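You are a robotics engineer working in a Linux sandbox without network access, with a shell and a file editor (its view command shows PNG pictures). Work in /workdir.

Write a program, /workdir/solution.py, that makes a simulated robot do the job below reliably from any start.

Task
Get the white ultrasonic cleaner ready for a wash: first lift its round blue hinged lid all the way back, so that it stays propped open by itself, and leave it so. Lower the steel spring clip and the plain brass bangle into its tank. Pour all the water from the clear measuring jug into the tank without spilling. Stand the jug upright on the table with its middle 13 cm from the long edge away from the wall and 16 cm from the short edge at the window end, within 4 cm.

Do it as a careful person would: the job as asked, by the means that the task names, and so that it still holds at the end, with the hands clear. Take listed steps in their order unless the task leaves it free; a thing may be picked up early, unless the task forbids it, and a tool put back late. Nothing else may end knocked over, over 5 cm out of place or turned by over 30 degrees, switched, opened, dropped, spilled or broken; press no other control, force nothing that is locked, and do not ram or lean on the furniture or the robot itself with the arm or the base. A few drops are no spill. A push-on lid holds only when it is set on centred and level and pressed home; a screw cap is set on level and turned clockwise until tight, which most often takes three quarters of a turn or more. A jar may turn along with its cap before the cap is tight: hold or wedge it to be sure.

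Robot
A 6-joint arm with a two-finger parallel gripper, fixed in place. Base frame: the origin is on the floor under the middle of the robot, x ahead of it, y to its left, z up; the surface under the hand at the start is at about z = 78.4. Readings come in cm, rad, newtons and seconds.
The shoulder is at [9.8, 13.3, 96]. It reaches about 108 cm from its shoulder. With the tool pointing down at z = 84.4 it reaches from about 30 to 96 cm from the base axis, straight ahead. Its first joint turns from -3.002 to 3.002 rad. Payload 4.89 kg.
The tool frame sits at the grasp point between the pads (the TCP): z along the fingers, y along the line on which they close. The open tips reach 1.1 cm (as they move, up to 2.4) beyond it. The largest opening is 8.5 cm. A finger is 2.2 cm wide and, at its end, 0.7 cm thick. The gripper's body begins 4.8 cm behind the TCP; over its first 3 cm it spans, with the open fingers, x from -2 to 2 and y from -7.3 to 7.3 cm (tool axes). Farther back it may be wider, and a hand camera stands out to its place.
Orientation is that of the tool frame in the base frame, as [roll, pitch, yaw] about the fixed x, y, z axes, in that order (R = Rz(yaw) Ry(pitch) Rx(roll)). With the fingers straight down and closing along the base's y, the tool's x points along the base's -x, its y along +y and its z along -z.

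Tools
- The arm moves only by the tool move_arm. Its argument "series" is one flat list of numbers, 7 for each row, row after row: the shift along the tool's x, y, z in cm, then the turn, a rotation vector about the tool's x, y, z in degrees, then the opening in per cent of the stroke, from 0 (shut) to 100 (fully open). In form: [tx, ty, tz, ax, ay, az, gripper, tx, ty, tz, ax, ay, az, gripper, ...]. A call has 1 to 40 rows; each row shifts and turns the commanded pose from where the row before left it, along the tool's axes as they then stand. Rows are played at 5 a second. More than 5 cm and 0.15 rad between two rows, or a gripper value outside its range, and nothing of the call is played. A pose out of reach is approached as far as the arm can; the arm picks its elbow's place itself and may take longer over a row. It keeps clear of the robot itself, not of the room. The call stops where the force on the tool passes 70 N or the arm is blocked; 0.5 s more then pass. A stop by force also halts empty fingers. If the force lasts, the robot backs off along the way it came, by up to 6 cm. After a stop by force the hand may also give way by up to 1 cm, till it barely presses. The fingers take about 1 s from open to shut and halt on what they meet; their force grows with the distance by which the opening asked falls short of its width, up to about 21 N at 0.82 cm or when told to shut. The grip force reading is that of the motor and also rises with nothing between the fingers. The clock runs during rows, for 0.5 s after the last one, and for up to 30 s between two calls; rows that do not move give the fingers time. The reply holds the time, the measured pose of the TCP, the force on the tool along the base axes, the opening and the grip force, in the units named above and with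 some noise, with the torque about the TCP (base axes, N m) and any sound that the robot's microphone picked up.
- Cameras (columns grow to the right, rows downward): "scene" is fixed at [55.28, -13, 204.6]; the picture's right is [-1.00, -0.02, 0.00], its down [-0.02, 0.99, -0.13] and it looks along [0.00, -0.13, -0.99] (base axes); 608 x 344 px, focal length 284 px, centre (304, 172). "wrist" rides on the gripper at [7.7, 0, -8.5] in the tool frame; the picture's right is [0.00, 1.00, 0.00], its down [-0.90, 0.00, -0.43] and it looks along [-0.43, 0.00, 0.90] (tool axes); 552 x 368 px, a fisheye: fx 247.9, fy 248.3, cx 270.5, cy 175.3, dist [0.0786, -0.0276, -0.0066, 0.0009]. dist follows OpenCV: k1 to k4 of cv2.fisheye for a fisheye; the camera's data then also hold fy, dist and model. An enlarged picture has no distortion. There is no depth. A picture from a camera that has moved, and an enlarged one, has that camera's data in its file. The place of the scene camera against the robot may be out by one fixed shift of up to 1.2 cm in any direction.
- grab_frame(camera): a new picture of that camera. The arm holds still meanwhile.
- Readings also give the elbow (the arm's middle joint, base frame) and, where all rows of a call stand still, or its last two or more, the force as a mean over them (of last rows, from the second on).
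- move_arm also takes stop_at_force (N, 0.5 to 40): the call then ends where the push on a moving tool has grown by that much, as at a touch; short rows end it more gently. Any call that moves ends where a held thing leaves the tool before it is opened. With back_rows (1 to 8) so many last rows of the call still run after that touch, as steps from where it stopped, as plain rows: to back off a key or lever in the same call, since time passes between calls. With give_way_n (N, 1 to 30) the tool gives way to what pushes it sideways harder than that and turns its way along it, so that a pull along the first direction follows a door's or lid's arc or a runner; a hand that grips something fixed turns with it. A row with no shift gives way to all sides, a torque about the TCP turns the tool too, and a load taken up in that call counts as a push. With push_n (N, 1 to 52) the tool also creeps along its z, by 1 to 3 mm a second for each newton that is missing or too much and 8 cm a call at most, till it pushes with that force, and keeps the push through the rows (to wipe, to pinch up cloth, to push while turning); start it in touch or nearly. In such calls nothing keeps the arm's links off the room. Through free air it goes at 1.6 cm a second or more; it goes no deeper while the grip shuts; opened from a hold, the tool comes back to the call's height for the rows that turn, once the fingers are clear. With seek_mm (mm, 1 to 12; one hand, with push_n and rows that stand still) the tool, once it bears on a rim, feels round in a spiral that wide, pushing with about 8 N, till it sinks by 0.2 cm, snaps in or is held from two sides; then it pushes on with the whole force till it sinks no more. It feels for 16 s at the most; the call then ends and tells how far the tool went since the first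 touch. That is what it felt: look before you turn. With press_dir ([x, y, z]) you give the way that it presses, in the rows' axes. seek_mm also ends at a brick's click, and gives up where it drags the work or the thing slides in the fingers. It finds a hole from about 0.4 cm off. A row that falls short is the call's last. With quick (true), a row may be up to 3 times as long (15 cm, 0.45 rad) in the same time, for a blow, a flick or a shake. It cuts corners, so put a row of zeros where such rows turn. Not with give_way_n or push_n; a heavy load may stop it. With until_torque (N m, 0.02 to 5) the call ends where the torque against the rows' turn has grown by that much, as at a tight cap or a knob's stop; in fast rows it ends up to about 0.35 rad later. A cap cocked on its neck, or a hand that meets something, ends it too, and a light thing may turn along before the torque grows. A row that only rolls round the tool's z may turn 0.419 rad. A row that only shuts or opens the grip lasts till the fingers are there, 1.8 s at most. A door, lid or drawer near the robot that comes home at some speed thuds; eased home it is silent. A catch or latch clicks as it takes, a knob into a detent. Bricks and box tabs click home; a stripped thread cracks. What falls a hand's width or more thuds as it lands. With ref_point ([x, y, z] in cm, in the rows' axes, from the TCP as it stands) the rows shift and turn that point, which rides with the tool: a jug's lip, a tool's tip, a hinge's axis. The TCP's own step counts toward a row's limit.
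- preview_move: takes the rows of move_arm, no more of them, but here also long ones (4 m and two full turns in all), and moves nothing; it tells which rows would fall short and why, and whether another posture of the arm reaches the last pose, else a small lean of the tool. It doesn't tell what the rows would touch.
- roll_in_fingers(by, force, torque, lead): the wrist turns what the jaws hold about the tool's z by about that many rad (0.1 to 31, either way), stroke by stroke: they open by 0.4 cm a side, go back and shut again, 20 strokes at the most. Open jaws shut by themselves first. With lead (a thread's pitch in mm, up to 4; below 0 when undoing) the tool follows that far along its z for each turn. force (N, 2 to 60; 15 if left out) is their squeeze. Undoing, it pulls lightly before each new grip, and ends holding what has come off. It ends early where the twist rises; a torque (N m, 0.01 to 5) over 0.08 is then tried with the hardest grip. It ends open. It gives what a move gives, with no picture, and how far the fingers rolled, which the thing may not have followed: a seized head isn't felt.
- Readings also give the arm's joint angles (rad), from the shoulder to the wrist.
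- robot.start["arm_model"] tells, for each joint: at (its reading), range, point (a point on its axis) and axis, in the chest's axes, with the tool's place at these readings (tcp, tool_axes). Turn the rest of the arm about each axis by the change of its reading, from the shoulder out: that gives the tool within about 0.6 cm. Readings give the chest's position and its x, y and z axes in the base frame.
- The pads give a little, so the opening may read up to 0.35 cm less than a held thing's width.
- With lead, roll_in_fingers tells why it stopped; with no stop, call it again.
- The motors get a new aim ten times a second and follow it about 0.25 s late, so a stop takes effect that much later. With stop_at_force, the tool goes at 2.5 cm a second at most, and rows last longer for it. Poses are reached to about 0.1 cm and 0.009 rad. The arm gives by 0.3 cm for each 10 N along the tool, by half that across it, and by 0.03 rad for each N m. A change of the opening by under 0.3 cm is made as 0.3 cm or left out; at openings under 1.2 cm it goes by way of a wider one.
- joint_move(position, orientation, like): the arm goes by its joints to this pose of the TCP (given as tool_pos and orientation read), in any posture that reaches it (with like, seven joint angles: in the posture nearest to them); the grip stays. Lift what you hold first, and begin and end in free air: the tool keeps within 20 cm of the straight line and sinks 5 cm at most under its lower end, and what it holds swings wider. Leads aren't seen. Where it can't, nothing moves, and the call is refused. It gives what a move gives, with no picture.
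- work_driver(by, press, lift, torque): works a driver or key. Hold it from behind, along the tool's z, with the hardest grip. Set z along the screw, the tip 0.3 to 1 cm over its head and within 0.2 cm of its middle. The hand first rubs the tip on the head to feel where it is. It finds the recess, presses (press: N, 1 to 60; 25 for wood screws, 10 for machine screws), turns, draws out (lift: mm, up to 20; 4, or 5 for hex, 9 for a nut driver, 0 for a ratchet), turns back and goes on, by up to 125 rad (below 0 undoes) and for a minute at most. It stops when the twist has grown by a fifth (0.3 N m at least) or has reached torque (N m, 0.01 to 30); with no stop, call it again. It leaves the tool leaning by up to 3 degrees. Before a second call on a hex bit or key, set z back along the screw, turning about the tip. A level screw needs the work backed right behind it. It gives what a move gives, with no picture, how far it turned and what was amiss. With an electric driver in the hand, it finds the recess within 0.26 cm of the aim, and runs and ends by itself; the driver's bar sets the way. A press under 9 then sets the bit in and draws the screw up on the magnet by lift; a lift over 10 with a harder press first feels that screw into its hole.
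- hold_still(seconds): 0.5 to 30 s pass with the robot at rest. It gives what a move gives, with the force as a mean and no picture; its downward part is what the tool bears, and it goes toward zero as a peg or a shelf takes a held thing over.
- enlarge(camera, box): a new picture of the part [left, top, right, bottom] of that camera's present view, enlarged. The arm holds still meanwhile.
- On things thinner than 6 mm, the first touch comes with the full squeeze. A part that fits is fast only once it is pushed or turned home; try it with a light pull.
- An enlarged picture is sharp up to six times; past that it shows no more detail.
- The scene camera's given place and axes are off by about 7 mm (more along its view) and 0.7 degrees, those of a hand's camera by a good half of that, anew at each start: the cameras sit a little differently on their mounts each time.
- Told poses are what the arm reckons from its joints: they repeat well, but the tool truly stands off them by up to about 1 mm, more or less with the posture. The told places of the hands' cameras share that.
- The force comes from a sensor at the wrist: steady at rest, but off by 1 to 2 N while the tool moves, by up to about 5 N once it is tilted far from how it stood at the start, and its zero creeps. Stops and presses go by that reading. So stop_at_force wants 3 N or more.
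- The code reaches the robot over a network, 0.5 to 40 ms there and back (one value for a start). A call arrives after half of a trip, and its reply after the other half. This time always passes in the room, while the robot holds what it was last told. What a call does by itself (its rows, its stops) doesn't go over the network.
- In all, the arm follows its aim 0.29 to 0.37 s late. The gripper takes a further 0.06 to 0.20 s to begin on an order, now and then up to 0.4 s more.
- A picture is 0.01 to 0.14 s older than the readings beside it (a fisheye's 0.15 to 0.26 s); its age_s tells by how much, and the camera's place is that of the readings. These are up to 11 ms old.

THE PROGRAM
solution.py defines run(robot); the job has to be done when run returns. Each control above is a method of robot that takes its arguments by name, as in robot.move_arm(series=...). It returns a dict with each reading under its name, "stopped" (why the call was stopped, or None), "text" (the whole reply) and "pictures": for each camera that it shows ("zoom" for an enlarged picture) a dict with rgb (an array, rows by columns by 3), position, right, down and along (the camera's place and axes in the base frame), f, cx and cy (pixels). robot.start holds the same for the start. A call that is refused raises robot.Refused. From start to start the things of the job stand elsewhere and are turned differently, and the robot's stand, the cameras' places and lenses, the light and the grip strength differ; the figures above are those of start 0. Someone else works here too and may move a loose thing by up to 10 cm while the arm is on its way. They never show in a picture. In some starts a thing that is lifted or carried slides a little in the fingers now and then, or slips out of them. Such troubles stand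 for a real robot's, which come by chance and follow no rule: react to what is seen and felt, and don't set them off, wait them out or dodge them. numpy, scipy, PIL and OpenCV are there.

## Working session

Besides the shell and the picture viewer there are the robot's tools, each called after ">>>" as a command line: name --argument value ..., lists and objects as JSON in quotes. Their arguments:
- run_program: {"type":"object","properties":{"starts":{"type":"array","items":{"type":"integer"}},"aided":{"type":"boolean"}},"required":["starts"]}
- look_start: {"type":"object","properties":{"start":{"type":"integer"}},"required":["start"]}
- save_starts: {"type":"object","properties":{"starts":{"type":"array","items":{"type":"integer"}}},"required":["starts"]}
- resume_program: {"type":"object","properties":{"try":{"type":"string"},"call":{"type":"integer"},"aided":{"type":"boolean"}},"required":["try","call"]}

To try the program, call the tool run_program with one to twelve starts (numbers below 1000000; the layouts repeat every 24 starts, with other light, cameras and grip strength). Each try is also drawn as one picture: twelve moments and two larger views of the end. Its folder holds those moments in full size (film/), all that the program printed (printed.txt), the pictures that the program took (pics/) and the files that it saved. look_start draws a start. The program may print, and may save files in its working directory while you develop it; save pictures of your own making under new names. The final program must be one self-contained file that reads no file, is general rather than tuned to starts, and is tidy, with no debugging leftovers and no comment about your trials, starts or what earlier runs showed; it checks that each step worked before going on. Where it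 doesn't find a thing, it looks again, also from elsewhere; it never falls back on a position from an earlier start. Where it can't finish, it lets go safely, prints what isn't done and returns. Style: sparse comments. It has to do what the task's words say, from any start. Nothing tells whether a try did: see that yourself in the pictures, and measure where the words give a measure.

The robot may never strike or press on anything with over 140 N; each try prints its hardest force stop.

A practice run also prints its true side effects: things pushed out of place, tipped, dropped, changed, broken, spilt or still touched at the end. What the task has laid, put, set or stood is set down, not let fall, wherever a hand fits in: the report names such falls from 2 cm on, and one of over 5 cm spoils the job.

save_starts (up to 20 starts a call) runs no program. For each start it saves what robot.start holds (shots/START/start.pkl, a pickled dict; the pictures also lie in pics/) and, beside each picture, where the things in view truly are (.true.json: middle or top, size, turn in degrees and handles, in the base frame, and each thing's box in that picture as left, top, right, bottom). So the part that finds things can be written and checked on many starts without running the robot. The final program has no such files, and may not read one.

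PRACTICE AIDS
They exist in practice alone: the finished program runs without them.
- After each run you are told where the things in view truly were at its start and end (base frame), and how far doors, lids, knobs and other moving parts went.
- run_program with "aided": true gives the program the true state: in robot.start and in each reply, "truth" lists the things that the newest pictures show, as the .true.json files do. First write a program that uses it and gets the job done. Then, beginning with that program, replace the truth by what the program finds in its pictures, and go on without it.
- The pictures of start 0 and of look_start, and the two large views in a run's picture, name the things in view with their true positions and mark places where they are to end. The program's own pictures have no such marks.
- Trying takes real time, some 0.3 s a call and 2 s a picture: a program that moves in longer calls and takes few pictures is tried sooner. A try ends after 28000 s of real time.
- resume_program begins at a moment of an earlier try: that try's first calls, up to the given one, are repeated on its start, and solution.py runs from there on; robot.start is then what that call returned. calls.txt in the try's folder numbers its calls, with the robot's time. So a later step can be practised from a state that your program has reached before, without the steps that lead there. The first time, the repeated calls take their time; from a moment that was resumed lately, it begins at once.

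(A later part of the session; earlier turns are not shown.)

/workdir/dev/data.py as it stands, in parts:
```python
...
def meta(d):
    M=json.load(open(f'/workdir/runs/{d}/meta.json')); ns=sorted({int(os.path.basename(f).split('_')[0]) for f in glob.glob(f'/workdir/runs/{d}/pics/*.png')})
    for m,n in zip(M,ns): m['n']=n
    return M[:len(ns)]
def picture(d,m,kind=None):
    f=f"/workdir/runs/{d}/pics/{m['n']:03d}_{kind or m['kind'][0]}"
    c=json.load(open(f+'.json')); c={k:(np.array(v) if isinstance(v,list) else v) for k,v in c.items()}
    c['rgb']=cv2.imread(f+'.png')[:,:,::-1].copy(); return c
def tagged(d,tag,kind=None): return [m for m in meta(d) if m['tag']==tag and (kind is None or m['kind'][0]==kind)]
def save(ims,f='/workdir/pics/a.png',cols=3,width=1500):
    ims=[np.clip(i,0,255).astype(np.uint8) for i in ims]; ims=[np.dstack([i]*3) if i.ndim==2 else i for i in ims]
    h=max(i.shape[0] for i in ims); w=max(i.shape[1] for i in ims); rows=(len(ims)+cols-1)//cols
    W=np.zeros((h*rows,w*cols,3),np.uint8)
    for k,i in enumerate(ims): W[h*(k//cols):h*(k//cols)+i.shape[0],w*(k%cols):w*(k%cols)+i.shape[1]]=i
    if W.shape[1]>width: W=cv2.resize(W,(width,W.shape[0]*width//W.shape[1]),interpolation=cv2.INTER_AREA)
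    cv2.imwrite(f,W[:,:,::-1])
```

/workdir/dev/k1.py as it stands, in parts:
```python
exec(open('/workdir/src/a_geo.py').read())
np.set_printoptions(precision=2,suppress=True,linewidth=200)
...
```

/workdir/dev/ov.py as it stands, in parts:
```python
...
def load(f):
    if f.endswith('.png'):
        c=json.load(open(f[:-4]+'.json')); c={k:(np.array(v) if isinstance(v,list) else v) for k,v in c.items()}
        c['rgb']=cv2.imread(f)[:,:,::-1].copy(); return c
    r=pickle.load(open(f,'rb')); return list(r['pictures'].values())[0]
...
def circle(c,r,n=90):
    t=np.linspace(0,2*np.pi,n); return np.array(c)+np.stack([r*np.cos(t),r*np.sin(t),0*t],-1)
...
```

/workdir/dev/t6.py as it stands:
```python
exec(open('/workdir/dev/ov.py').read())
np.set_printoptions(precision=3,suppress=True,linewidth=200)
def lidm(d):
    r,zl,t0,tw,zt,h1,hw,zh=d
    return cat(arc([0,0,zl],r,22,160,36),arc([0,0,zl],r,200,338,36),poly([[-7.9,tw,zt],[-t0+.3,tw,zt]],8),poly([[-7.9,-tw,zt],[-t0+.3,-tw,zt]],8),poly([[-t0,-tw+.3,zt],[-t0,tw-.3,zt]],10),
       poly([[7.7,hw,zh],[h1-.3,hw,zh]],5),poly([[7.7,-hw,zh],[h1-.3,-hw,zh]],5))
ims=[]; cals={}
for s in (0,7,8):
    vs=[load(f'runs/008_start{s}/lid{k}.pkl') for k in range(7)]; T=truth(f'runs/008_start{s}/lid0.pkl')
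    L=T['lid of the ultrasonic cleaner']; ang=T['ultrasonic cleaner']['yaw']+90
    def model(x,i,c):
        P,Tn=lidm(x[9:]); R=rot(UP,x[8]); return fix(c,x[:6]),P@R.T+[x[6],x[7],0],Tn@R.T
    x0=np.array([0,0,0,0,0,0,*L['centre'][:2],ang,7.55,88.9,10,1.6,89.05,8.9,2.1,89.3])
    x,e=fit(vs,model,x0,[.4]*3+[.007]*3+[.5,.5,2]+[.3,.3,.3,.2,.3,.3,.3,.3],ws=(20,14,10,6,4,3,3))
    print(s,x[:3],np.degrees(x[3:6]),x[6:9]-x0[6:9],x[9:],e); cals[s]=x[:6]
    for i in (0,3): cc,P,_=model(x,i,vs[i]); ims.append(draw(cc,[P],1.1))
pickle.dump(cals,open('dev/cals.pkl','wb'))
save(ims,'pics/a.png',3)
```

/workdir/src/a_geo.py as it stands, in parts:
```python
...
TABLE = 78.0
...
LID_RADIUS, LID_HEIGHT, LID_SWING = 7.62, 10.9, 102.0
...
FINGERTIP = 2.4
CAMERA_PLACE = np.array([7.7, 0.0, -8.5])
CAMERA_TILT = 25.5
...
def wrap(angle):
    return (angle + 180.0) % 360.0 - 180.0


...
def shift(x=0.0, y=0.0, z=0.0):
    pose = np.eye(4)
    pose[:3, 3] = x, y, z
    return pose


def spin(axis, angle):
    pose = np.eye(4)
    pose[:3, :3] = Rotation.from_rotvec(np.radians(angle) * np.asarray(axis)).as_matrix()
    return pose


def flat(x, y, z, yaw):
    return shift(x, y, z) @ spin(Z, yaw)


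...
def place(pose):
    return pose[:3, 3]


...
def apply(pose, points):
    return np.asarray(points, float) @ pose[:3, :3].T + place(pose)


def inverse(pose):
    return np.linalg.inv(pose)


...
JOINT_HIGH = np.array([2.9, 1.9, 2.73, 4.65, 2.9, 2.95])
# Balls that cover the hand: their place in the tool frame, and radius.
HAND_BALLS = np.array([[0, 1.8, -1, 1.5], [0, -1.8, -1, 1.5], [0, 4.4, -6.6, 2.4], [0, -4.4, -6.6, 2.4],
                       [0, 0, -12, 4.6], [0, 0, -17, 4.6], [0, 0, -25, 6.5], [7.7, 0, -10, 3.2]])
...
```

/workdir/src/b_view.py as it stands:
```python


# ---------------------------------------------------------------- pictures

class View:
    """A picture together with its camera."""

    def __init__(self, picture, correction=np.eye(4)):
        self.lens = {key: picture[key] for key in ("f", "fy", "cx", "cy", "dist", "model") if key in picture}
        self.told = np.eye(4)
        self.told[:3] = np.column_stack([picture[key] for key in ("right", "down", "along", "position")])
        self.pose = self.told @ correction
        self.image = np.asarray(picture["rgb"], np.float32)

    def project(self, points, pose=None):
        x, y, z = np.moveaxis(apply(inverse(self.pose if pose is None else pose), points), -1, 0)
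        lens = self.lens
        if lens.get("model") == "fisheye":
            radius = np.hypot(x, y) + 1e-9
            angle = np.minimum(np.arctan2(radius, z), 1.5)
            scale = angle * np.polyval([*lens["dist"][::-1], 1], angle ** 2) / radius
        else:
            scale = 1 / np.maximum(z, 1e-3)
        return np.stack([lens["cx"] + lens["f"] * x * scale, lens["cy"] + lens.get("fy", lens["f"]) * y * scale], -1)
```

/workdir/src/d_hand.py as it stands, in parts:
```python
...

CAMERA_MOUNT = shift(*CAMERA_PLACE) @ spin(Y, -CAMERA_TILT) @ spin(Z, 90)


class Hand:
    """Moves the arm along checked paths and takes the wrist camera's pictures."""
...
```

```bash
cd /workdir && cat dev/data.py dev/ov.py dev/t7.py; ls runs; df -h /workdir | tail -1
```

```text
import json,glob,os,sys
import numpy as np, cv2
np.set_printoptions(precision=2,suppress=True,linewidth=200)
import functools
@functools.cache
def meta(d):
    M=json.load(open(f'/workdir/runs/{d}/meta.json')); ns=sorted({int(os.path.basename(f).split('_')[0]) for f in glob.glob(f'/workdir/runs/{d}/pics/*.png')})
    for m,n in zip(M,ns): m['n']=n
    return M[:len(ns)]
def picture(d,m,kind=None):
    f=f"/workdir/runs/{d}/pics/{m['n']:03d}_{kind or m['kind'][0]}"
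    c=json.load(open(f+'.json')); c={k:(np.array(v) if isinstance(v,list) else v) for k,v in c.items()}
    c['rgb']=cv2.imread(f+'.png')[:,:,::-1].copy(); return c
def tagged(d,tag,kind=None): return [m for m in meta(d) if m['tag']==tag and (kind is None or m['kind'][0]==kind)]
def save(ims,f='/workdir/pics/a.png',cols=3,width=1500):
    ims=[np.clip(i,0,255).astype(np.uint8) for i in ims]; ims=[np.dstack([i]*3) if i.ndim==2 else i for i in ims]
    h=max(i.shape[0] for i in ims); w=max(i.shape[1] for i in ims); rows=(len(ims)+cols-1)//cols
    W=np.zeros((h*rows,w*cols,3),np.uint8)
    for k,i in enumerate(ims): W[h*(k//cols):h*(k//cols)+i.shape[0],w*(k%cols):w*(k%cols)+i.shape[1]]=i
    if W.shape[1]>width: W=cv2.resize(W,(width,W.shape[0]*width//W.shape[1]),interpolation=cv2.INTER_AREA)
    cv2.imwrite(f,W[:,:,::-1])
exec(open('/workdir/dev/base.py').read())
def load(f):
    if f.endswith('.png'):
        c=json.load(open(f[:-4]+'.json')); c={k:(np.array(v) if isinstance(v,list) else v) for k,v in c.items()}
        c['rgb']=cv2.imread(f)[:,:,::-1].copy(); return c
    r=pickle.load(open(f,'rb')); return list(r['pictures'].values())[0]
def ray(c,uv):
    uv=np.atleast_2d(uv).astype(float); x=(uv[:,0]-c['cx'])/c['f']; y=(uv[:,1]-c['cy'])/c.get('fy',c['f'])
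    if c.get('model')=='fisheye':
        td=np.hypot(x,y)+1e-9; th=td.copy(); k=c['dist']
        for _ in range(12): th=td/(1+k[0]*th**2+k[1]*th**4+k[2]*th**6+k[3]*th**8)
        x,y,z=x/td*np.sin(th),y/td*np.sin(th),np.cos(th)
    else: z=np.ones_like(x)
    d=x[:,None]*c['right']+y[:,None]*c['down']+z[:,None]*c['along']
    return d/np.linalg.norm(d,axis=1)[:,None]
def onplane(c,uv,z):
    d=ray(c,uv); return c['position']+d*((z-c['position'][2])/d[:,2])[:,None]
def tri(cs,uvs):
    A=np.zeros((3,3)); b=np.zeros(3)
    for c,uv in zip(cs,uvs):
        d=ray(c,uv)[0]; M=np.eye(3)-np.outer(d,d); A+=M; b+=M@c['position']
    return np.linalg.solve(A,b)
def circle(c,r,n=90):
    t=np.linspace(0,2*np.pi,n); return np.array(c)+np.stack([r*np.cos(t),r*np.sin(t),0*t],-1)
def draw(c,curves,s=1.5,col=None):
    im=cv2.resize(c['rgb'],None,fx=s,fy=s,interpolation=cv2.INTER_CUBIC)
    cols=[(255,0,0),(0,255,0),(0,0,255),(255,255,0),(255,0,255),(0,255,255)]
    for i,P in enumerate(curves):
        for u,v in (project(c,P)+0.5)*s-0.5:
            if abs(u)<1e4 and abs(v)<1e4: cv2.circle(im,(int(round(u)),int(round(v))),1,cols[i%6],-1)
    return im
def save(ims,f,cols=2):
    h=max(i.shape[0] for i in ims); w=max(i.shape[1] for i in ims); rows=(len(ims)+cols-1)//cols
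    W=np.zeros((h*rows,w*cols,3),np.uint8)
    for k,i in enumerate(ims): W[h*(k//cols):h*(k//cols)+i.shape[0],w*(k%cols):w*(k%cols)+i.shape[1]]=i
    cv2.imwrite(f,W[:,:,::-1])
def fix(c,x):
    c=dict(c); A=np.column_stack([c['right'],c['down'],c['along']]); c['position']=c['position']+A@x[:3]
    c['right'],c['down'],c['along']=(A@Rot.from_rotvec(x[3:]).as_matrix()).T; return c
def ortho(c,origin,z,half,res,ang=0):
    n=int(2*half/res); g=(np.arange(n)-(n-1)/2)*res; X,Y=np.meshgrid(g,g); u=az(ang); v=np.cross(UP,u)
    P=np.array([origin[0],origin[1],z])+X.reshape(-1,1)*u+Y.reshape(-1,1)*v
    uv=project(c,P).reshape(n,n,2).astype(np.float32)
    return cv2.remap(c['rgb'],uv[...,0],uv[...,1],cv2.INTER_LINEAR)
def truth(f):
    return {t['name']:t for t in pickle.load(open(f,'rb'))['truth']}
from scipy.optimize import least_squares
def poly(pts,step=0.3):
    pts=np.array(pts,float); P=[];T=[]
    for a,b in zip(pts[:-1],pts[1:]):
        n=max(1,int(round(np.linalg.norm(b-a)/step))) if step<5 else int(step)
        for k in range(n): P.append(a+(b-a)*(k+.5)/n); T.append(unit(b-a))
    return np.array(P),np.array(T)
def arc(c,r,a0,a1,n):
    t=np.radians(np.linspace(a0,a1,n)); return np.array(c)+np.stack([r*np.cos(t),r*np.sin(t),0*t],-1),np.stack([-np.sin(t),np.cos(t),0*t],-1)
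def cat(*ms): return np.concatenate([m[0] for m in ms]),np.concatenate([m[1] for m in ms])
def snap(c,P,T,w):
    uv=project(c,P); t=project(c,P+0.05*T)-uv; t/=np.linalg.norm(t,axis=1)[:,None]; n=np.stack([-t[:,1],t[:,0]],-1)
    s=np.arange(-w-1,w+1.01,0.5); G=(uv[:,None]+s[None,:,None]*n[:,None]).astype(np.float32)
    if 'bl' not in c: c['bl']=cv2.GaussianBlur(c['rgb'].astype(np.float32),(0,0),1.0)
    pr=cv2.remap(c['bl'],G[...,0],G[...,1],cv2.INTER_LINEAR,borderMode=cv2.BORDER_REPLICATE)
    g=np.linalg.norm(pr[:,4:]-pr[:,:-4],axis=2); s=s[2:-2]
    k=np.argmax(np.sqrt(g)*np.exp(-0.5*(s/w)**2),1)
    return uv+s[k][:,None]*n,n,g[np.arange(len(k)),k]
def fit(views,model,x0,prior,ws=(14,8,4,3,3)):
    x=np.array(x0,float); prior=np.array(prior,float)
    for c in views: c['bl']=cv2.GaussianBlur(c['rgb'].astype(np.float32),(0,0),1.0)
    for w in ws:
        S=[snap(*model(x,i,c),w) for i,c in enumerate(views)]
        def res(x):
            out=[]
            for i,c in enumerate(views):
                cc,P,T=model(x,i,c); out.append(((project(cc,P)-S[i][0])*S[i][1]).sum(1)*(S[i][2]>4))
            return np.concatenate(out+[(x-x0)/prior*0.5])
        r=least_squares(res,x,loss='cauchy',f_scale=w/4,x_scale=prior,max_nfev=15); x=r.x
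    return x,np.median(abs(r.fun))
exec(open('/workdir/dev/t6.py').read().split("ims=[]")[0])
cals={}
for s in (0,7,8):
    vs=[load(f'runs/008_start{s}/lid{k}.pkl') for k in range(7)]; T=truth(f'runs/008_start{s}/lid0.pkl')
    L=T['lid of the ultrasonic cleaner']; ang=T['ultrasonic cleaner']['yaw']+90
    M=lidm([7.62,88.9,9.83,1.61,89.07,8.9,1.85,89.2])
    def model(x,i,c):
        R=rot(UP,x[8]); return fix(c,x[:6]),M[0]@R.T+[x[6],x[7],0],M[1]@R.T
    x0=np.array([0,0,0,0,0,0,*L['centre'][:2],ang])
    x,e=fit(vs,model,x0,[.4]*3+[.007]*3+[.5,.5,.02],ws=(20,14,10,6,4,3,3))
    print(s,x[:3],np.degrees(x[3:6]),x[6:9]-x0[6:9],e); cals[s]=x[:6]
pickle.dump(cals,open('dev/cals.pkl','wb'))
ims=[]
for s in (0,7,8):
    T=truth(f'runs/008_start{s}/jug0.pkl'); J=T['water jug']; h=az(J['yaw']); c0=np.array(J['centre'])-h*0.9
    for k in (0,3):
        c=fix(load(f'runs/008_start{s}/jug{k}.pkl'),cals[s]); im=ortho(c,c0,92.4,11,22/600,J['yaw']+180)
        for g in range(-10,11,2):
            p=int(299.5+g*600/22); im[p,::6]=(255,0,0); im[::6,p]=(255,0,0)
        ims.append(im)
save(ims,'pics/a.png',3)
ims=[]
for s,k,z in [(0,0,79.3),(0,1,79.3),(0,2,79.3),(0,1,80.6),(7,0,80.6),(8,2,80.6)]:
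    T=truth(f'runs/008_start{s}/clip{k}.pkl'); J=T['jaw of the spring clip']; ang=np.degrees(np.arctan2(J['axis'][1],J['axis'][0]))-90
    c=fix(load(f'runs/008_start{s}/clip{k}.pkl'),cals[s]); im=ortho(c,J['pivot'],z,5,10/600,ang)
    for g in range(-4,5,1):
        p=int(299.5+g*60); im[p,::6]=(255,0,0); im[::6,p]=(255,0,0)
    ims.append(im)
save(ims,'pics/b.png',3)
002_start1
004_start0
005_start0
006_start0
007_start0
008_start0
008_start7
008_start8
009_start0
010_start0
011_start1
011_start2
011_start3
011_start4
011_start5
011_start6
011_start7
011_start8
012_start4
013_start10
013_start11
013_start12
013_start13
013_start16
013_start18
013_start19
013_start20
013_start21
013_start23
013_start32
013_start9
014_start9
015_start9
016_start9
/dev/vda        252G  2.2G   79G   3% /
```

```bash
cd /workdir && cat > dev/show.py <<'EOF'
import sys; sys.path.insert(0,'/workdir/dev')
from data import *
d=sys.argv[1]; cols=int(sys.argv[2]); ims=[]
for t in sys.argv[3:]:
    for m in tagged(d,t): ims.append(picture(d,m,'wrist' if t=='' else None)['rgb'])
save(ims,cols=cols,width=1650)
EOF
python dev/show.py 011_start3 4 lid0 lid1 lid2 survey0 survey1 survey2 survey3; python - <<'EOF'
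import sys; sys.path.insert(0,'/workdir/dev')
from data import *
print([(m['tag'],m['kind']) for m in meta('011_start3')])
EOF
ls shots/0 shots/0/pics
```

```text
[('', ['scene', 'wrist']), ('lid0', ['wrist']), ('lid0', ['zoom']), ('lid1', ['zoom']), ('lid2', ['zoom']), ('lid3', ['zoom']), ('lid4', ['zoom']), ('lid5', ['zoom']), ('survey0', ['wrist']), ('survey0', ['zoom']), ('survey0', ['zoom']), ('survey1', ['wrist']), ('survey1', ['zoom']), ('survey1', ['zoom']), ('survey2', ['wrist']), ('survey2', ['zoom']), ('survey2', ['zoom']), ('survey3', ['wrist']), ('survey3', ['zoom']), ('survey3', ['zoom']), ('tab', ['zoom']), ('open', ['zoom']), ('tank', ['zoom']), ('clip_hi', ['wrist']), ('clip_hi', ['zoom']), ('clip_lo', ['zoom']), ('clip_held', ['zoom']), ('clip_over', ['zoom']), ('clip_in', ['zoom']), ('bangle_hi', ['wrist']), ('bangle_hi', ['zoom']), ('bangle_lo', ['zoom']), ('bangle_held', ['zoom']), ('bangle_over', ['zoom']), ('bangle_in', ['zoom']), ('jug0', ['wrist']), ('jug0', ['zoom']), ('jug1', ['zoom']), ('jug2', ['zoom']), ('jug_pre', ['wrist']), ('jug_shut', ['wrist']), ('jug_held', ['wrist']), ('pour0', ['wrist']), ('pour45', ['wrist']), ('pour75', ['wrist']), ('pour94', ['wrist']), ('pour107', ['wrist']), ('poured', ['wrist']), ('jug_down', ['wrist']), ('end0', ['wrist']), ('end0', ['zoom']), ('end1', ['zoom']), ('end2', ['zoom'])]
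shots/0:
pics
start.pkl

shots/0/pics:
000_scene.json
000_scene.png
000_scene.true.json
000_wrist.json
000_wrist.png
000_wrist.true.json
```

View /workdir/pics/a.png

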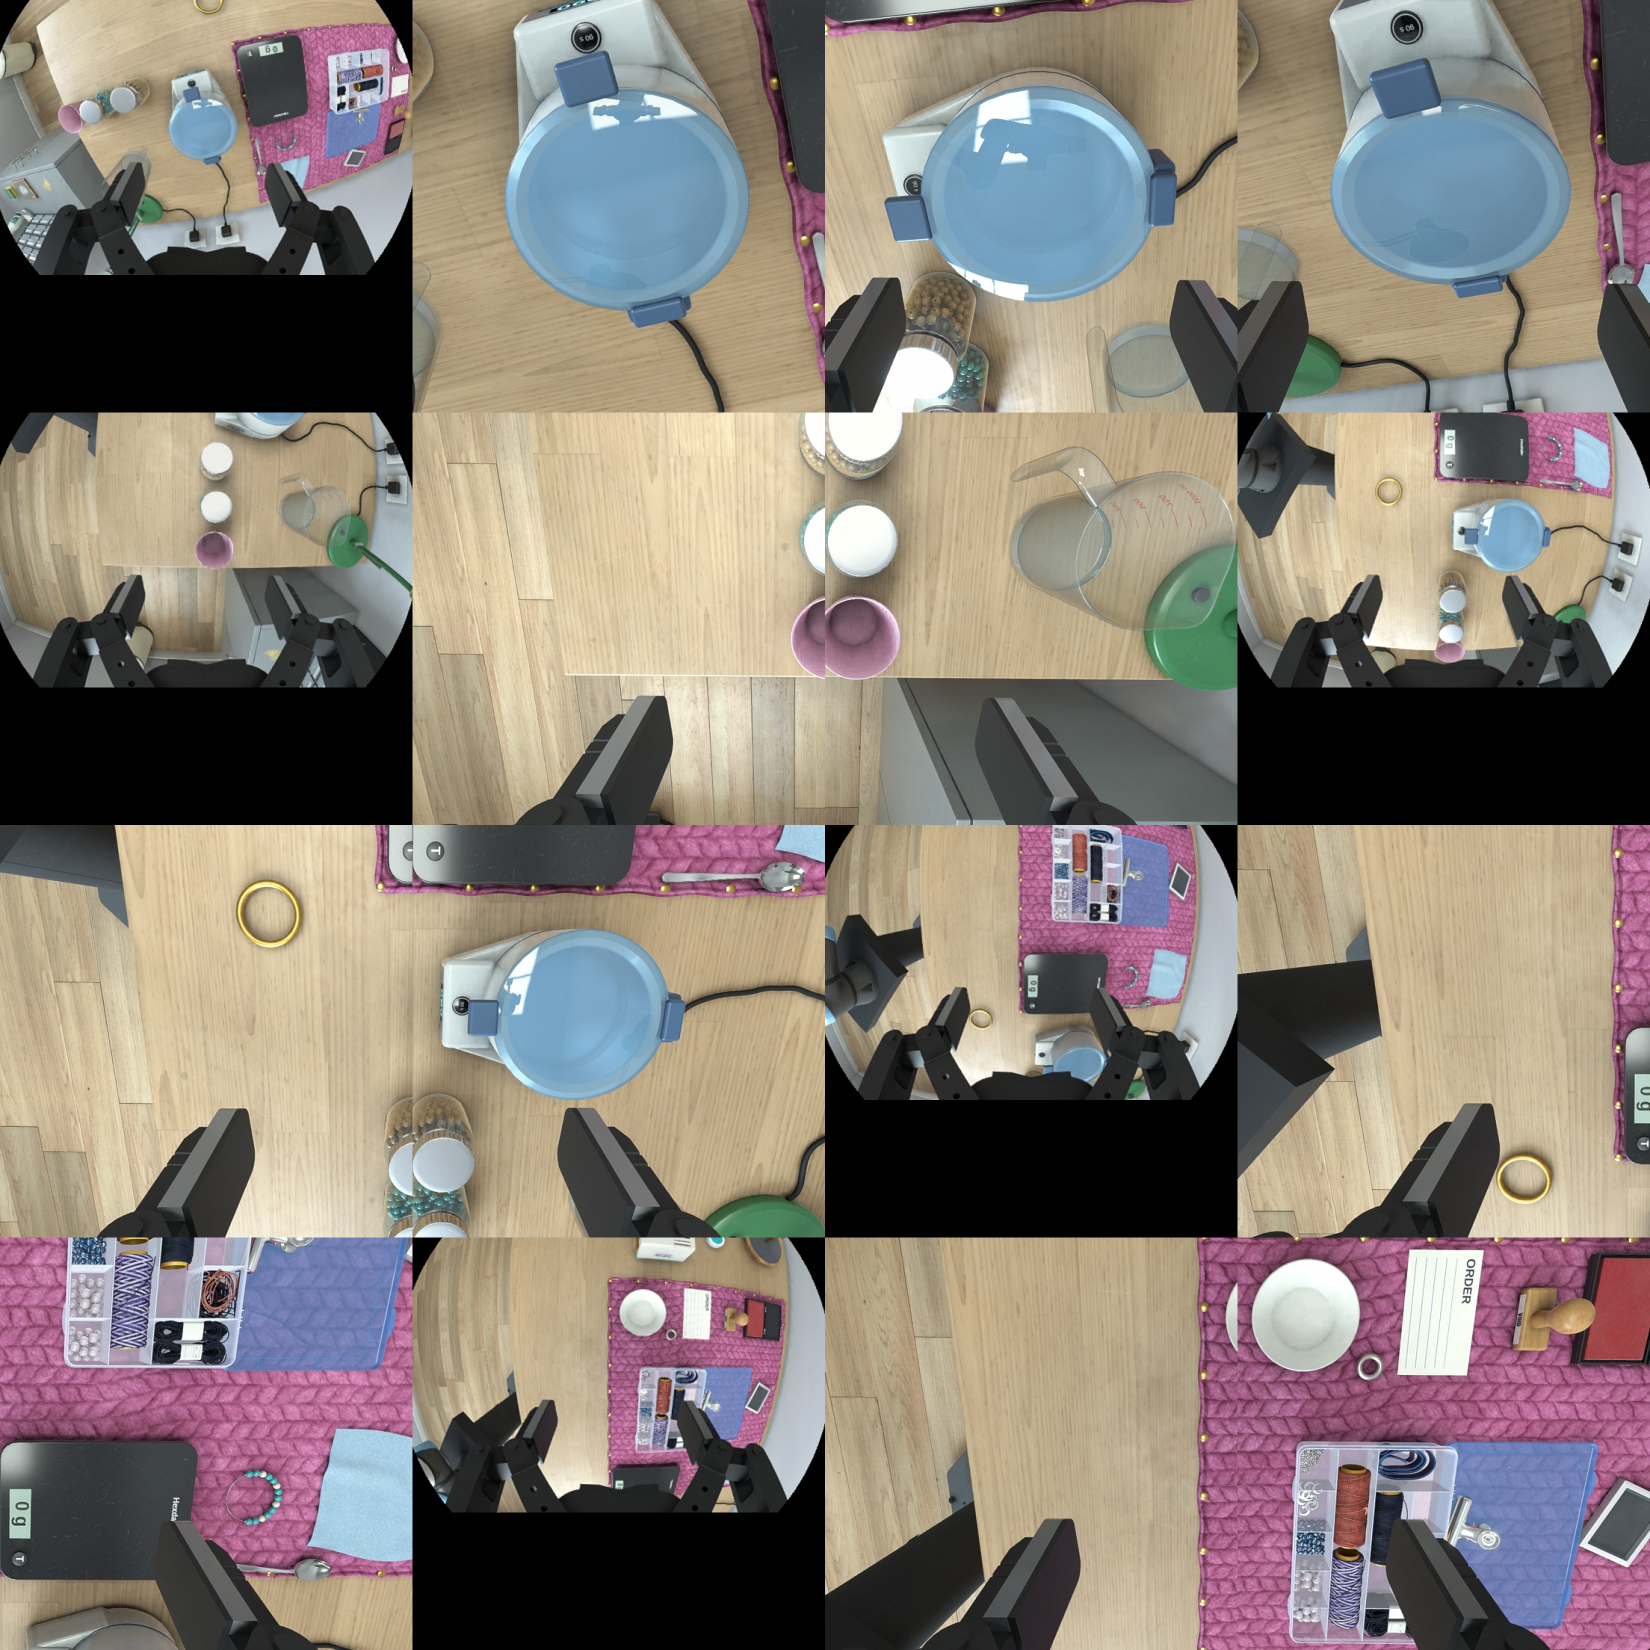

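```bash
cd /workdir && cat > dev/v0.py <<'EOF'
import sys,json,pickle; sys.path.insert(0,'/workdir/dev')
from data import *
exec(open('src/a_geo.py').read()); exec(open('src/b_view.py').read())
for s in range(24):
    T={}
    for c in ('scene','wrist'):
        J=json.load(open(f'shots/{s}/pics/000_{c}.true.json'))
        for t in (J if isinstance(J,list) else J['things']): T[t['name']]=t
    if s==0: print(list(T))
    W=T.get('work table')
    if not W: print(s,'no table'); continue
    tab=flat(*W['centre'][:2],TABLE,W['yaw']+90)@shift(-42.5,-90)
    o=f'{s:2d} '
    for n in ('lid of the ultrasonic cleaner','spring clip','brass bangle','water jug'):
        if n in T: o+=' | %s %6.1f'%(apply(inverse(tab),T[n]['centre']).round(1),wrap(T[n].get('yaw',0)-W['yaw']))
        else: o+=' | -'
    print(o, apply(inverse(tab),[6,0,78])[:2].round(0), W['yaw'])
EOF
python dev/v0.py; python dev/show.py 011_start3 4 tab open tank clip_hi clip_lo clip_held clip_over clip_in bangle_hi bangle_lo bangle_held bangle_over bangle_in jug1
```

```text
['lid of the ultrasonic cleaner', 'ultrasonic cleaner', 'brass bangle', 'water jug', 'work table']
 0  | [42.9 41.  11. ]   90.0 | - | [19.5 43.1  0.4] -120.0 | [50.5 19.3  7.2]   27.0 [-14.  65.] -90.0
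 1  | [42.9 41.1 11. ]   45.0 | - | [ 7.3 39.5  0.4]   49.0 | [51.3 10.1  7.2] -123.0 [-21.  71.] -45.0
 2  | [42.9 41.  11. ]   90.0 | [55.5 91.3  0.8]    0.0 | [21.2 33.6  0.4] -152.0 | [48.  11.9  7.2]  114.0 [-14.  70.] -90.0
 3  | [42.9 41.1 11. ]   45.0 | [55.5 91.4  0.8]    0.0 | [15.6 50.   0.4] -113.0 | [52.4 17.   7.2] -138.0 [-26.  61.] -45.0
 4  | [42.9 41.  11. ]   90.0 | - | [ 8.  34.5  0.4]   95.0 | [48.4  9.2  7.2] -166.0 [-14.  65.] -90.0
 5  | [42.9 41.  11. ]   45.0 | [55.4 91.3  0.8]    0.0 | [ 4.  51.1  0.4]   35.0 | [52.4 13.1  7.2] -167.0 [-21.  66.] -45.0
 6  | [42.9 41.  11. ]   45.0 | - | [12.4 31.5  0.4]  -23.0 | [51.7  6.4  7.2]  -95.0 [-21.  66.] -45.0
 7  | [42.9 41.  11. ]   45.0 | - | [19.7 33.8  0.4]  145.0 | [52.  17.9  7.2] -156.0 [-21.  61.] -45.0
 8  | [42.9 41.  11. ]   90.0 | - | [ 5.8 52.6  0.4]   96.0 | [52.1 21.9  7.2]  -61.0 [-14.  70.] -90.0
 9  | [42.9 41.  11. ]   45.0 | - | [12.4 33.1  0.4]   16.0 | [53.  13.9  7.2]  120.0 [-21.  66.] -45.0
10  | [42.9 41.  11. ]   90.0 | [55.5 91.4  0.8]    0.0 | [ 5.9 29.6  0.4] -176.0 | [48.4  9.9  7.2]  -44.0 [-14.  65.] -90.0
11  | [42.9 41.  11. ]   45.0 | [55.4 91.3  0.8]    0.0 | [24.1 38.7  0.4]  -46.0 | [48.9 11.5  7.2] -101.0 [-21.  66.] -45.0
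12  | [42.9 41.  11. ]   45.0 | [55.4 91.3  0.8]    0.0 | [ 2.8 51.4  0.4]  -87.0 | [47.5 18.4  7.2] -168.0 [-26.  66.] -45.0
13  | [42.9 41.  11. ]   45.0 | [55.4 91.3  0.8]    0.0 | [ 8.3 35.3  0.4]   48.0 | [52.3 20.2  7.2]  169.0 [-26.  61.] -45.0
14  | [43. 41. 11.]   45.0 | - | [18.6 45.9  0.4]  -66.0 | [53.  13.9  7.2]    3.0 [-21.  61.] -45.0
15  | [42.9 40.9 11. ]   45.0 | - | [ 8.1 44.6  0.4]   10.0 | [46.4 10.9  7.2]  -95.0 [-26.  71.] -45.0
16  | [42.9 41.  11. ]   45.0 | - | [ 4.5 52.7  0.4]  -97.0 | [43.8  9.1  7.2] -180.0 [-21.  61.] -45.0
17  | [43. 41. 11.]   45.0 | - | [ 7.4 38.6  0.4]  -41.0 | [51.   9.   7.2] -120.0 [-21.  61.] -45.0
18  | [42.9 41.  11. ]   90.0 | [55.5 91.3  0.8]    0.0 | [ 5.6 35.1  0.4]   17.0 | [50.5 14.   7.2]   86.0 [-14.  70.] -90.0
19  | [42.9 41.  11. ]   45.0 | [55.4 91.3  0.8]    0.0 | [20.7 56.6  0.4]   92.0 | [46.7 18.9  7.2]  167.0 [-21.  66.] -45.0
20  | [42.9 41.  11. ]   45.0 | - | [21.2 52.6  0.4]  143.0 | [54.1  7.7  7.2] -149.0 [-21.  66.] -45.0
21  | [42.9 41.  11. ]   90.0 | - | [20.2 58.9  0.4] -161.0 | [50.8  9.4  7.2] -100.0 [-14.  75.] -90.0
22  | [42.9 41.  11. ]   45.0 | [55.4 91.3  0.8]    0.0 | [20.9 48.3  0.4]   24.0 | [48.6 15.5  7.2] -178.0 [-26.  66.] -45.0
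23  | [42.9 41.  11. ]   45.0 | [55.4 91.3  0.8]    0.0 | [14.3 31.   0.4]  151.0 | [48.  18.2  7.2]  -52.0 [-21.  66.] -45.0
```

View /workdir/pics/a.png

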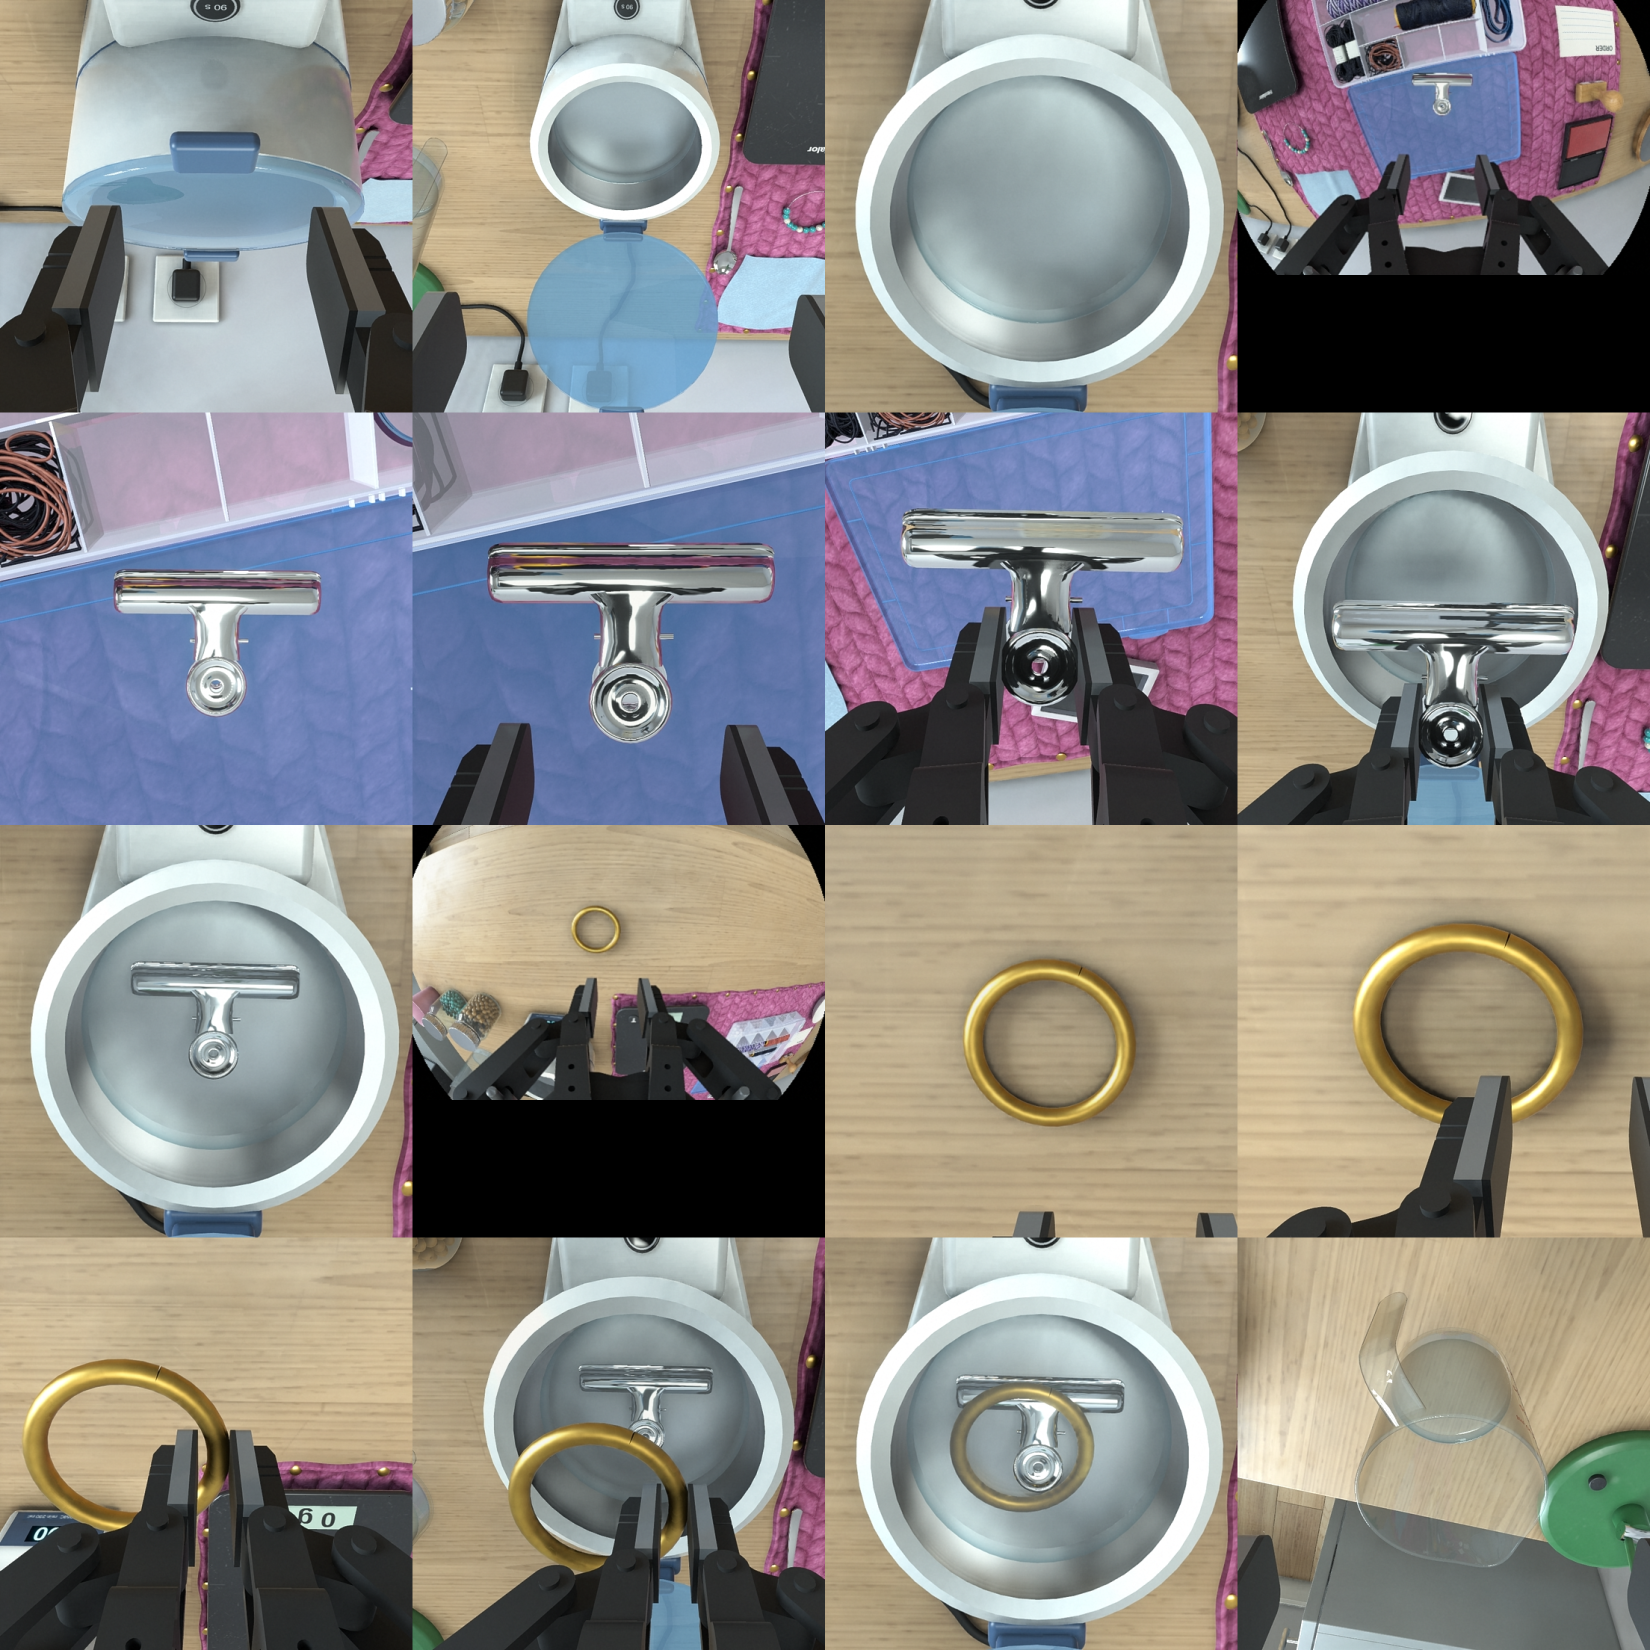

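```bash
cd /workdir && cat > src/b_view.py <<'EOF'


# ---------------------------------------------------------------- pictures

class View:
    """A picture together with its camera. The jaws' opening, where given, tells what the fingers hide."""

    def __init__(self, picture, correction=np.eye(4), opening=None):
        self.lens = {key: picture[key] for key in ("f", "fy", "cx", "cy", "dist", "model") if key in picture}
        self.told = np.eye(4)
        self.told[:3] = np.column_stack([picture[key] for key in ("right", "down", "along", "position")])
        self.pose = self.told @ correction
        self.opening = opening
        self.image = cv2.GaussianBlur(np.asarray(picture["rgb"], np.float32), (0, 0), 0.7)

    def project(self, points, pose=None):
        x, y, z = np.moveaxis(apply(inverse(self.pose if pose is None else pose), points), -1, 0)
        lens = self.lens
        if lens.get("model") == "fisheye":
            radius = np.hypot(x, y) + 1e-9
            angle = np.minimum(np.arctan2(radius, z), 1.5)
            scale = angle * np.polyval([*lens["dist"][::-1], 1], angle ** 2) / radius
        else:
            scale = 1 / np.maximum(z, 1e-3)
        return np.stack([lens["cx"] + lens["f"] * x * scale, lens["cy"] + lens.get("fy", lens["f"]) * y * scale], -1)

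    def shows(self, points):
        pixels = self.project(points)
        shown = np.all((pixels > 2) & (pixels < np.array(self.image.shape[1::-1]) - 3), -1)
        if self.lens.get("model") == "fisheye":
            shown &= np.linalg.norm(pixels - [self.lens["cx"], self.lens["cy"]], axis=-1) < 1.06 * self.lens["f"]
        if self.opening is not None:
            ray = apply(CAMERA_MOUNT @ inverse(self.told), points) - CAMERA_PLACE
            tip = np.interp(self.opening, [0, 5, 8.5], [FINGERTIP, 2.1, 1.1]) + 0.3
            for face in (1.3, -1.1):
                part = (face - CAMERA_PLACE[0]) / np.minimum(ray[..., 0], -1e-6)
                side = np.abs(ray[..., 1] * part) - self.opening / 2
                back = tip - CAMERA_PLACE[2] - ray[..., 2] * part
                shown &= ~((part < 1) & (back > 0) & (side < 1.0 + 0.6 * back) & ((side > -0.3) | (back > 5.5)))
        return shown

    def colours(self, pixels):
        return cv2.remap(self.image, np.float32(pixels), None, cv2.INTER_LINEAR, borderMode=cv2.BORDER_REPLICATE)

    def plan(self, frame, half, step):
        """The picture laid on the frame's xy plane (rows along y, columns along x), and what it shows of it."""
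        ticks = np.arange(-round(half / step), round(half / step) + 1) * step
        points = apply(frame, np.stack([*np.meshgrid(ticks, ticks), np.zeros((len(ticks),) * 2)], -1))
        return self.colours(self.project(points)), self.shows(points)


def blueness(image):
    return np.log((image[..., 2] + 10) / (image[..., 0] + 10))


def edge_field(image):
    """The edges' normals as complex numbers of twice their angle; a clean edge gives about 1, be it faint or not."""
    slope = cv2.Sobel(image, -1, 1, 0) + 1j * cv2.Sobel(image, -1, 0, 1)
    square = (slope ** 2).sum(-1)
    layers = np.float32(np.dstack([square.real, square.imag, (np.abs(slope) ** 2).sum(-1)]))
    real, imag, energy = cv2.split(cv2.GaussianBlur(layers, (0, 0), 1.2))
    return (real + 1j * imag) / (energy + 2 * np.median(energy) + 100)


def correlate(layer, kernel):
    return cv2.filter2D(np.float32(layer), -1, np.float32(kernel), borderType=cv2.BORDER_CONSTANT)


def annulus_mean(layer, shown, inner, outer):
    """The mean of the shown part of a ring round each pixel, and how much of the ring is shown."""
    ticks = np.arange(-int(outer), int(outer) + 1)
    radius = np.hypot(*np.meshgrid(ticks, ticks))
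    ring = (radius >= inner) & (radius <= outer)
    share = correlate(shown, ring / ring.sum())
    return correlate(layer * shown, ring / ring.sum()) / np.maximum(share, 0.05), share


def peaks(score, frame, step, count, spacing):
    """The best places of a plan's score map, as (score, pose, index)."""
    score, found = score.copy(), []
    for _ in range(count):
        row, column = np.unravel_index(score.argmax(), score.shape)
        x, y = (np.array([column, row]) - len(score) // 2) * step
        found.append((float(score[row, column]), frame @ shift(x, y), (row, column)))
        cv2.circle(score, (int(column), int(row)), int(spacing / step), -9.0, -1)
    return found
EOF
python - <<'EOF'
import re
s=open('/workdir/src/d_hand.py').read()
s=s.replace("CAMERA_MOUNT = shift(*CAMERA_PLACE) @ spin(Y, -CAMERA_TILT) @ spin(Z, 90)\n\n\n","")
open('/workdir/src/d_hand.py','w').write(s)
s=open('/workdir/src/a_geo.py').read()
s=s.replace("HAND_BALLS = np.array","HAND_BALLS = np.array",1)
s=s.replace("# Balls that cover the hand","CAMERA_MOUNT = shift(*CAMERA_PLACE) @ spin(Y, -CAMERA_TILT) @ spin(Z, 90)\n# Balls that cover the hand")
open('/workdir/src/a_geo.py','w').write(s)
EOF
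cat > dev/env.py <<'EOF'
import sys,json,pickle,time,os,glob; sys.path.insert(0,'/workdir/dev')
from data import *
for _f in ('a_geo','b_view','c_see','d_hand'):
    if os.path.exists(f'/workdir/src/{_f}.py'): exec(compile(open(f'/workdir/src/{_f}.py').read(),_f,'exec'))
RUNS=['010_start0']+[f'011_start{k}' for k in range(1,9)]+[f'013_start{k}' for k in (9,10,11,12,13,16,18,19,20,21,23,32)]
def shot(s):
    r=pickle.load(open(f'/workdir/shots/{s}/start.pkl','rb')); T={}
    for c in ('scene','wrist'):
        J=json.load(open(f'/workdir/shots/{s}/pics/000_{c}.true.json'))
        for t in (J if isinstance(J,list) else J['things']): T[t['name']]=t
    return r,T
def t_cleaner(T): return flat(*T['lid of the ultrasonic cleaner']['c0'][:2], TABLE, T['ultrasonic cleaner']['yaw'] + 90)
def t_clip(T): J=T['spring clip']; return flat(*J['centre'][:2], J['foot_top_z'][0], J['yaw'] + 90) @ shift(0.2, -0.4) @ spin(Z, -12)
def t_bangle(T): B=T['brass bangle']; return flat(*B['centre'], 0)
def t_jug(T): J=T['water jug']; return flat(*J['centre'][:2], TABLE, J['yaw'] + 180) @ shift(1.4)
def t_table(T): J=T['work table']; return flat(*J['centre'][:2], TABLE, J['yaw'] + 90) @ shift(-42.5, -90)
CAL=pickle.load(open('/workdir/dev/cal.pkl','rb')) if os.path.exists('/workdir/dev/cal.pkl') else {}
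def views(d,*tags,kind='zoom',cal=True):
    return [View(picture(d,m),CAL[d] if cal else np.eye(4),m['opening']) for t in tags for m in tagged(d,t,kind)]
def tru(d,tag): return tagged(d,tag)[-1]['truth']
def draw(v,*curves,s=1):
    im=np.clip(v.image,0,255).astype(np.uint8)
    if s!=1: im=cv2.resize(im,None,fx=s,fy=s,interpolation=cv2.INTER_CUBIC)
    cols=[(255,0,0),(0,200,0),(0,0,255),(255,255,0),(255,0,255),(0,255,255)]
    for i,P in enumerate(curves):
        for (u,w),ok in zip((v.project(P)+.5)*s-.5,v.shows(P)):
            if ok: cv2.circle(im,(int(round(u)),int(round(w))),1,cols[i%6],-1)
    return im
EOF
cat > dev/v1.py <<'EOF'
exec(open('/workdir/dev/env.py').read())
ims=[]
for s in range(40):
    r,T=shot(s); L=np.array(T['lid of the ultrasonic cleaner']['centre'])
    frame=shift(50,0,TABLE+LID_HEIGHT); step=.4; out=''; tot=0
    for c in ('scene','wrist'):
        v=View(r['pictures'][c],opening=8.5 if c=='wrist' else None)
        im,sh=v.plan(frame,70,step); b=blueness(im); b=np.clip(b-np.median(b[sh])*0-0,-0.1,0.45)
        a,sa=annulus_mean(b,sh,0,(LID_RADIUS-.4)/step); o,so=annulus_mean(b,sh,(LID_RADIUS+.4)/step,(LID_RADIUS+2)/step)
        sc=(a-o)*np.minimum(1,2*np.minimum(sa,so)); tot=tot+cv2.dilate(sc,np.ones((5,5)))
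        out+=' | '+' '.join('%.2f@%.1f'%(p[0],np.linalg.norm(place(p[1])[:2]-L[:2])) for p in peaks(sc,frame,step,2,8))
        if s in (1,6,15): ims+= [im*(0.4+.6*sh[...,None]), sc*500]
    print(s,out,' | ',' '.join('%.2f@%.1f'%(p[0],np.linalg.norm(place(p[1])[:2]-L[:2])) for p in peaks(tot,frame,step,2,8)))
save(ims,cols=4)
EOF
python dev/v1.py
```

```text
0  | 0.41@34.7 0.37@0.5 | 0.42@0.6 0.36@30.2  |  0.79@0.6 0.51@30.5
1  | 0.41@31.9 0.40@1.3 | 0.44@0.9 0.25@41.2  |  0.85@1.2 0.42@39.9
2  | 0.41@35.0 0.33@1.2 | 0.44@0.4 0.34@41.5  |  0.77@1.0 0.49@41.1
3  | 0.41@70.7 0.37@1.3 | 0.38@0.8 0.34@36.1  |  0.75@0.4 0.51@39.6
4  | 0.42@3.3 0.41@36.3 | 0.44@1.4 0.19@22.3  |  0.80@1.7 0.41@35.2
5  | 0.42@45.7 0.38@32.3 | 0.45@0.3 0.30@29.9  |  0.73@2.0 0.42@45.0
6  | 0.41@2.1 0.41@36.8 | 0.44@0.5 0.30@73.7  |  0.84@0.7 0.48@73.4
7  | 0.39@1.2 0.37@43.7 | 0.42@1.0 0.32@39.9  |  0.80@1.4 0.50@40.1
8  | 0.43@1.6 0.36@35.7 | 0.43@0.9 0.33@24.5  |  0.87@1.6 0.35@37.1
9  | 0.41@0.1 0.39@32.8 | 0.44@0.9 0.32@45.3  |  0.85@0.5 0.53@41.2
10  | 0.40@33.0 0.38@0.3 | 0.44@0.8 0.33@26.6  |  0.83@0.8 0.48@28.6
11  | 0.36@1.0 0.36@33.7 | 0.44@1.6 0.32@43.9  |  0.81@1.8 0.58@41.3
12  | 0.43@29.7 0.40@1.6 | 0.45@1.0 0.30@39.5  |  0.85@2.1 0.50@38.6
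13  | 0.40@32.8 0.40@1.5 | 0.43@0.8 0.31@19.8  |  0.83@1.9 0.45@34.1
14  | 0.39@32.4 0.38@1.5 | 0.45@0.8 0.34@44.9  |  0.82@0.7 0.47@40.4
15  | 0.45@1.2 0.38@31.8 | 0.42@1.2 0.33@32.4  |  0.86@0.8 0.42@41.8
16  | 0.44@2.3 0.36@42.3 | 0.41@0.8 0.37@32.8  |  0.84@1.2 0.39@41.7
17  | 0.43@1.3 0.38@32.6 | 0.43@0.9 0.28@29.3  |  0.87@1.5 0.46@41.6
18  | 0.43@36.0 0.38@69.4 | 0.44@0.7 0.35@25.5  |  0.78@1.8 0.40@36.7
19  | 0.41@0.3 0.39@34.3 | 0.45@0.1 0.28@36.2  |  0.86@0.9 0.57@40.8
20  | 0.40@2.7 0.39@38.9 | 0.43@1.0 0.24@41.7  |  0.82@1.3 0.42@38.2
21  | 0.43@1.2 0.40@33.6 | 0.43@0.5 0.29@32.0  |  0.87@1.0 0.42@44.0
22  | 0.39@2.1 0.38@32.8 | 0.45@0.2 0.36@28.3  |  0.83@1.0 0.59@40.3
23  | 0.39@36.5 0.36@1.3 | 0.43@0.4 0.29@43.5  |  0.79@0.7 0.52@44.4
24  | 0.41@1.9 0.39@32.4 | 0.44@1.1 0.39@39.9  |  0.84@1.7 0.58@40.4
25  | 0.42@32.1 0.39@43.4 | 0.38@33.6 0.38@1.1  |  0.70@0.4 0.43@35.0
26  | 0.40@36.8 0.34@1.4 | 0.41@1.3 0.14@34.5  |  0.76@0.8 0.40@35.7
27  | 0.40@29.5 0.38@2.8 | 0.44@0.9 0.30@43.5  |  0.79@1.0 0.40@30.4
28  | 0.40@1.2 0.38@32.1 | 0.44@0.1 0.33@32.1  |  0.83@0.9 0.41@51.1
29  | 0.42@2.0 0.39@35.6 | 0.42@0.6 0.40@34.9  |  0.84@0.6 0.44@36.5
30  | 0.40@1.0 0.36@31.8 | 0.42@0.7 0.35@28.2  |  0.82@0.7 0.52@39.8
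31  | 0.39@36.4 0.35@1.4 | 0.45@0.6 0.35@29.5  |  0.80@0.3 0.56@43.4
32  | 0.42@33.5 0.39@1.3 | 0.41@0.7 0.28@31.6  |  0.80@0.6 0.40@34.4
33  | 0.38@34.5 0.36@0.5 | 0.42@0.6 0.39@35.4  |  0.78@0.9 0.45@37.2
34  | 0.38@0.5 0.36@33.9 | 0.45@0.4 0.34@28.2  |  0.83@1.0 0.46@29.1
35  | 0.38@37.9 0.37@45.2 | 0.37@32.3 0.34@2.3  |  0.63@0.6 0.49@37.7
36  | 0.42@2.9 0.37@33.1 | 0.37@1.4 0.36@26.2  |  0.69@1.0 0.62@40.9
37  | 0.43@2.3 0.41@35.5 | 0.41@0.4 0.36@33.7  |  0.82@1.1 0.42@34.8
38  | 0.40@34.1 0.39@0.8 | 0.45@0.3 0.33@25.8  |  0.84@1.0 0.57@39.8
39  | 0.41@33.2 0.40@1.9 | 0.44@0.4 0.31@43.2  |  0.84@1.0 0.54@41.5
```

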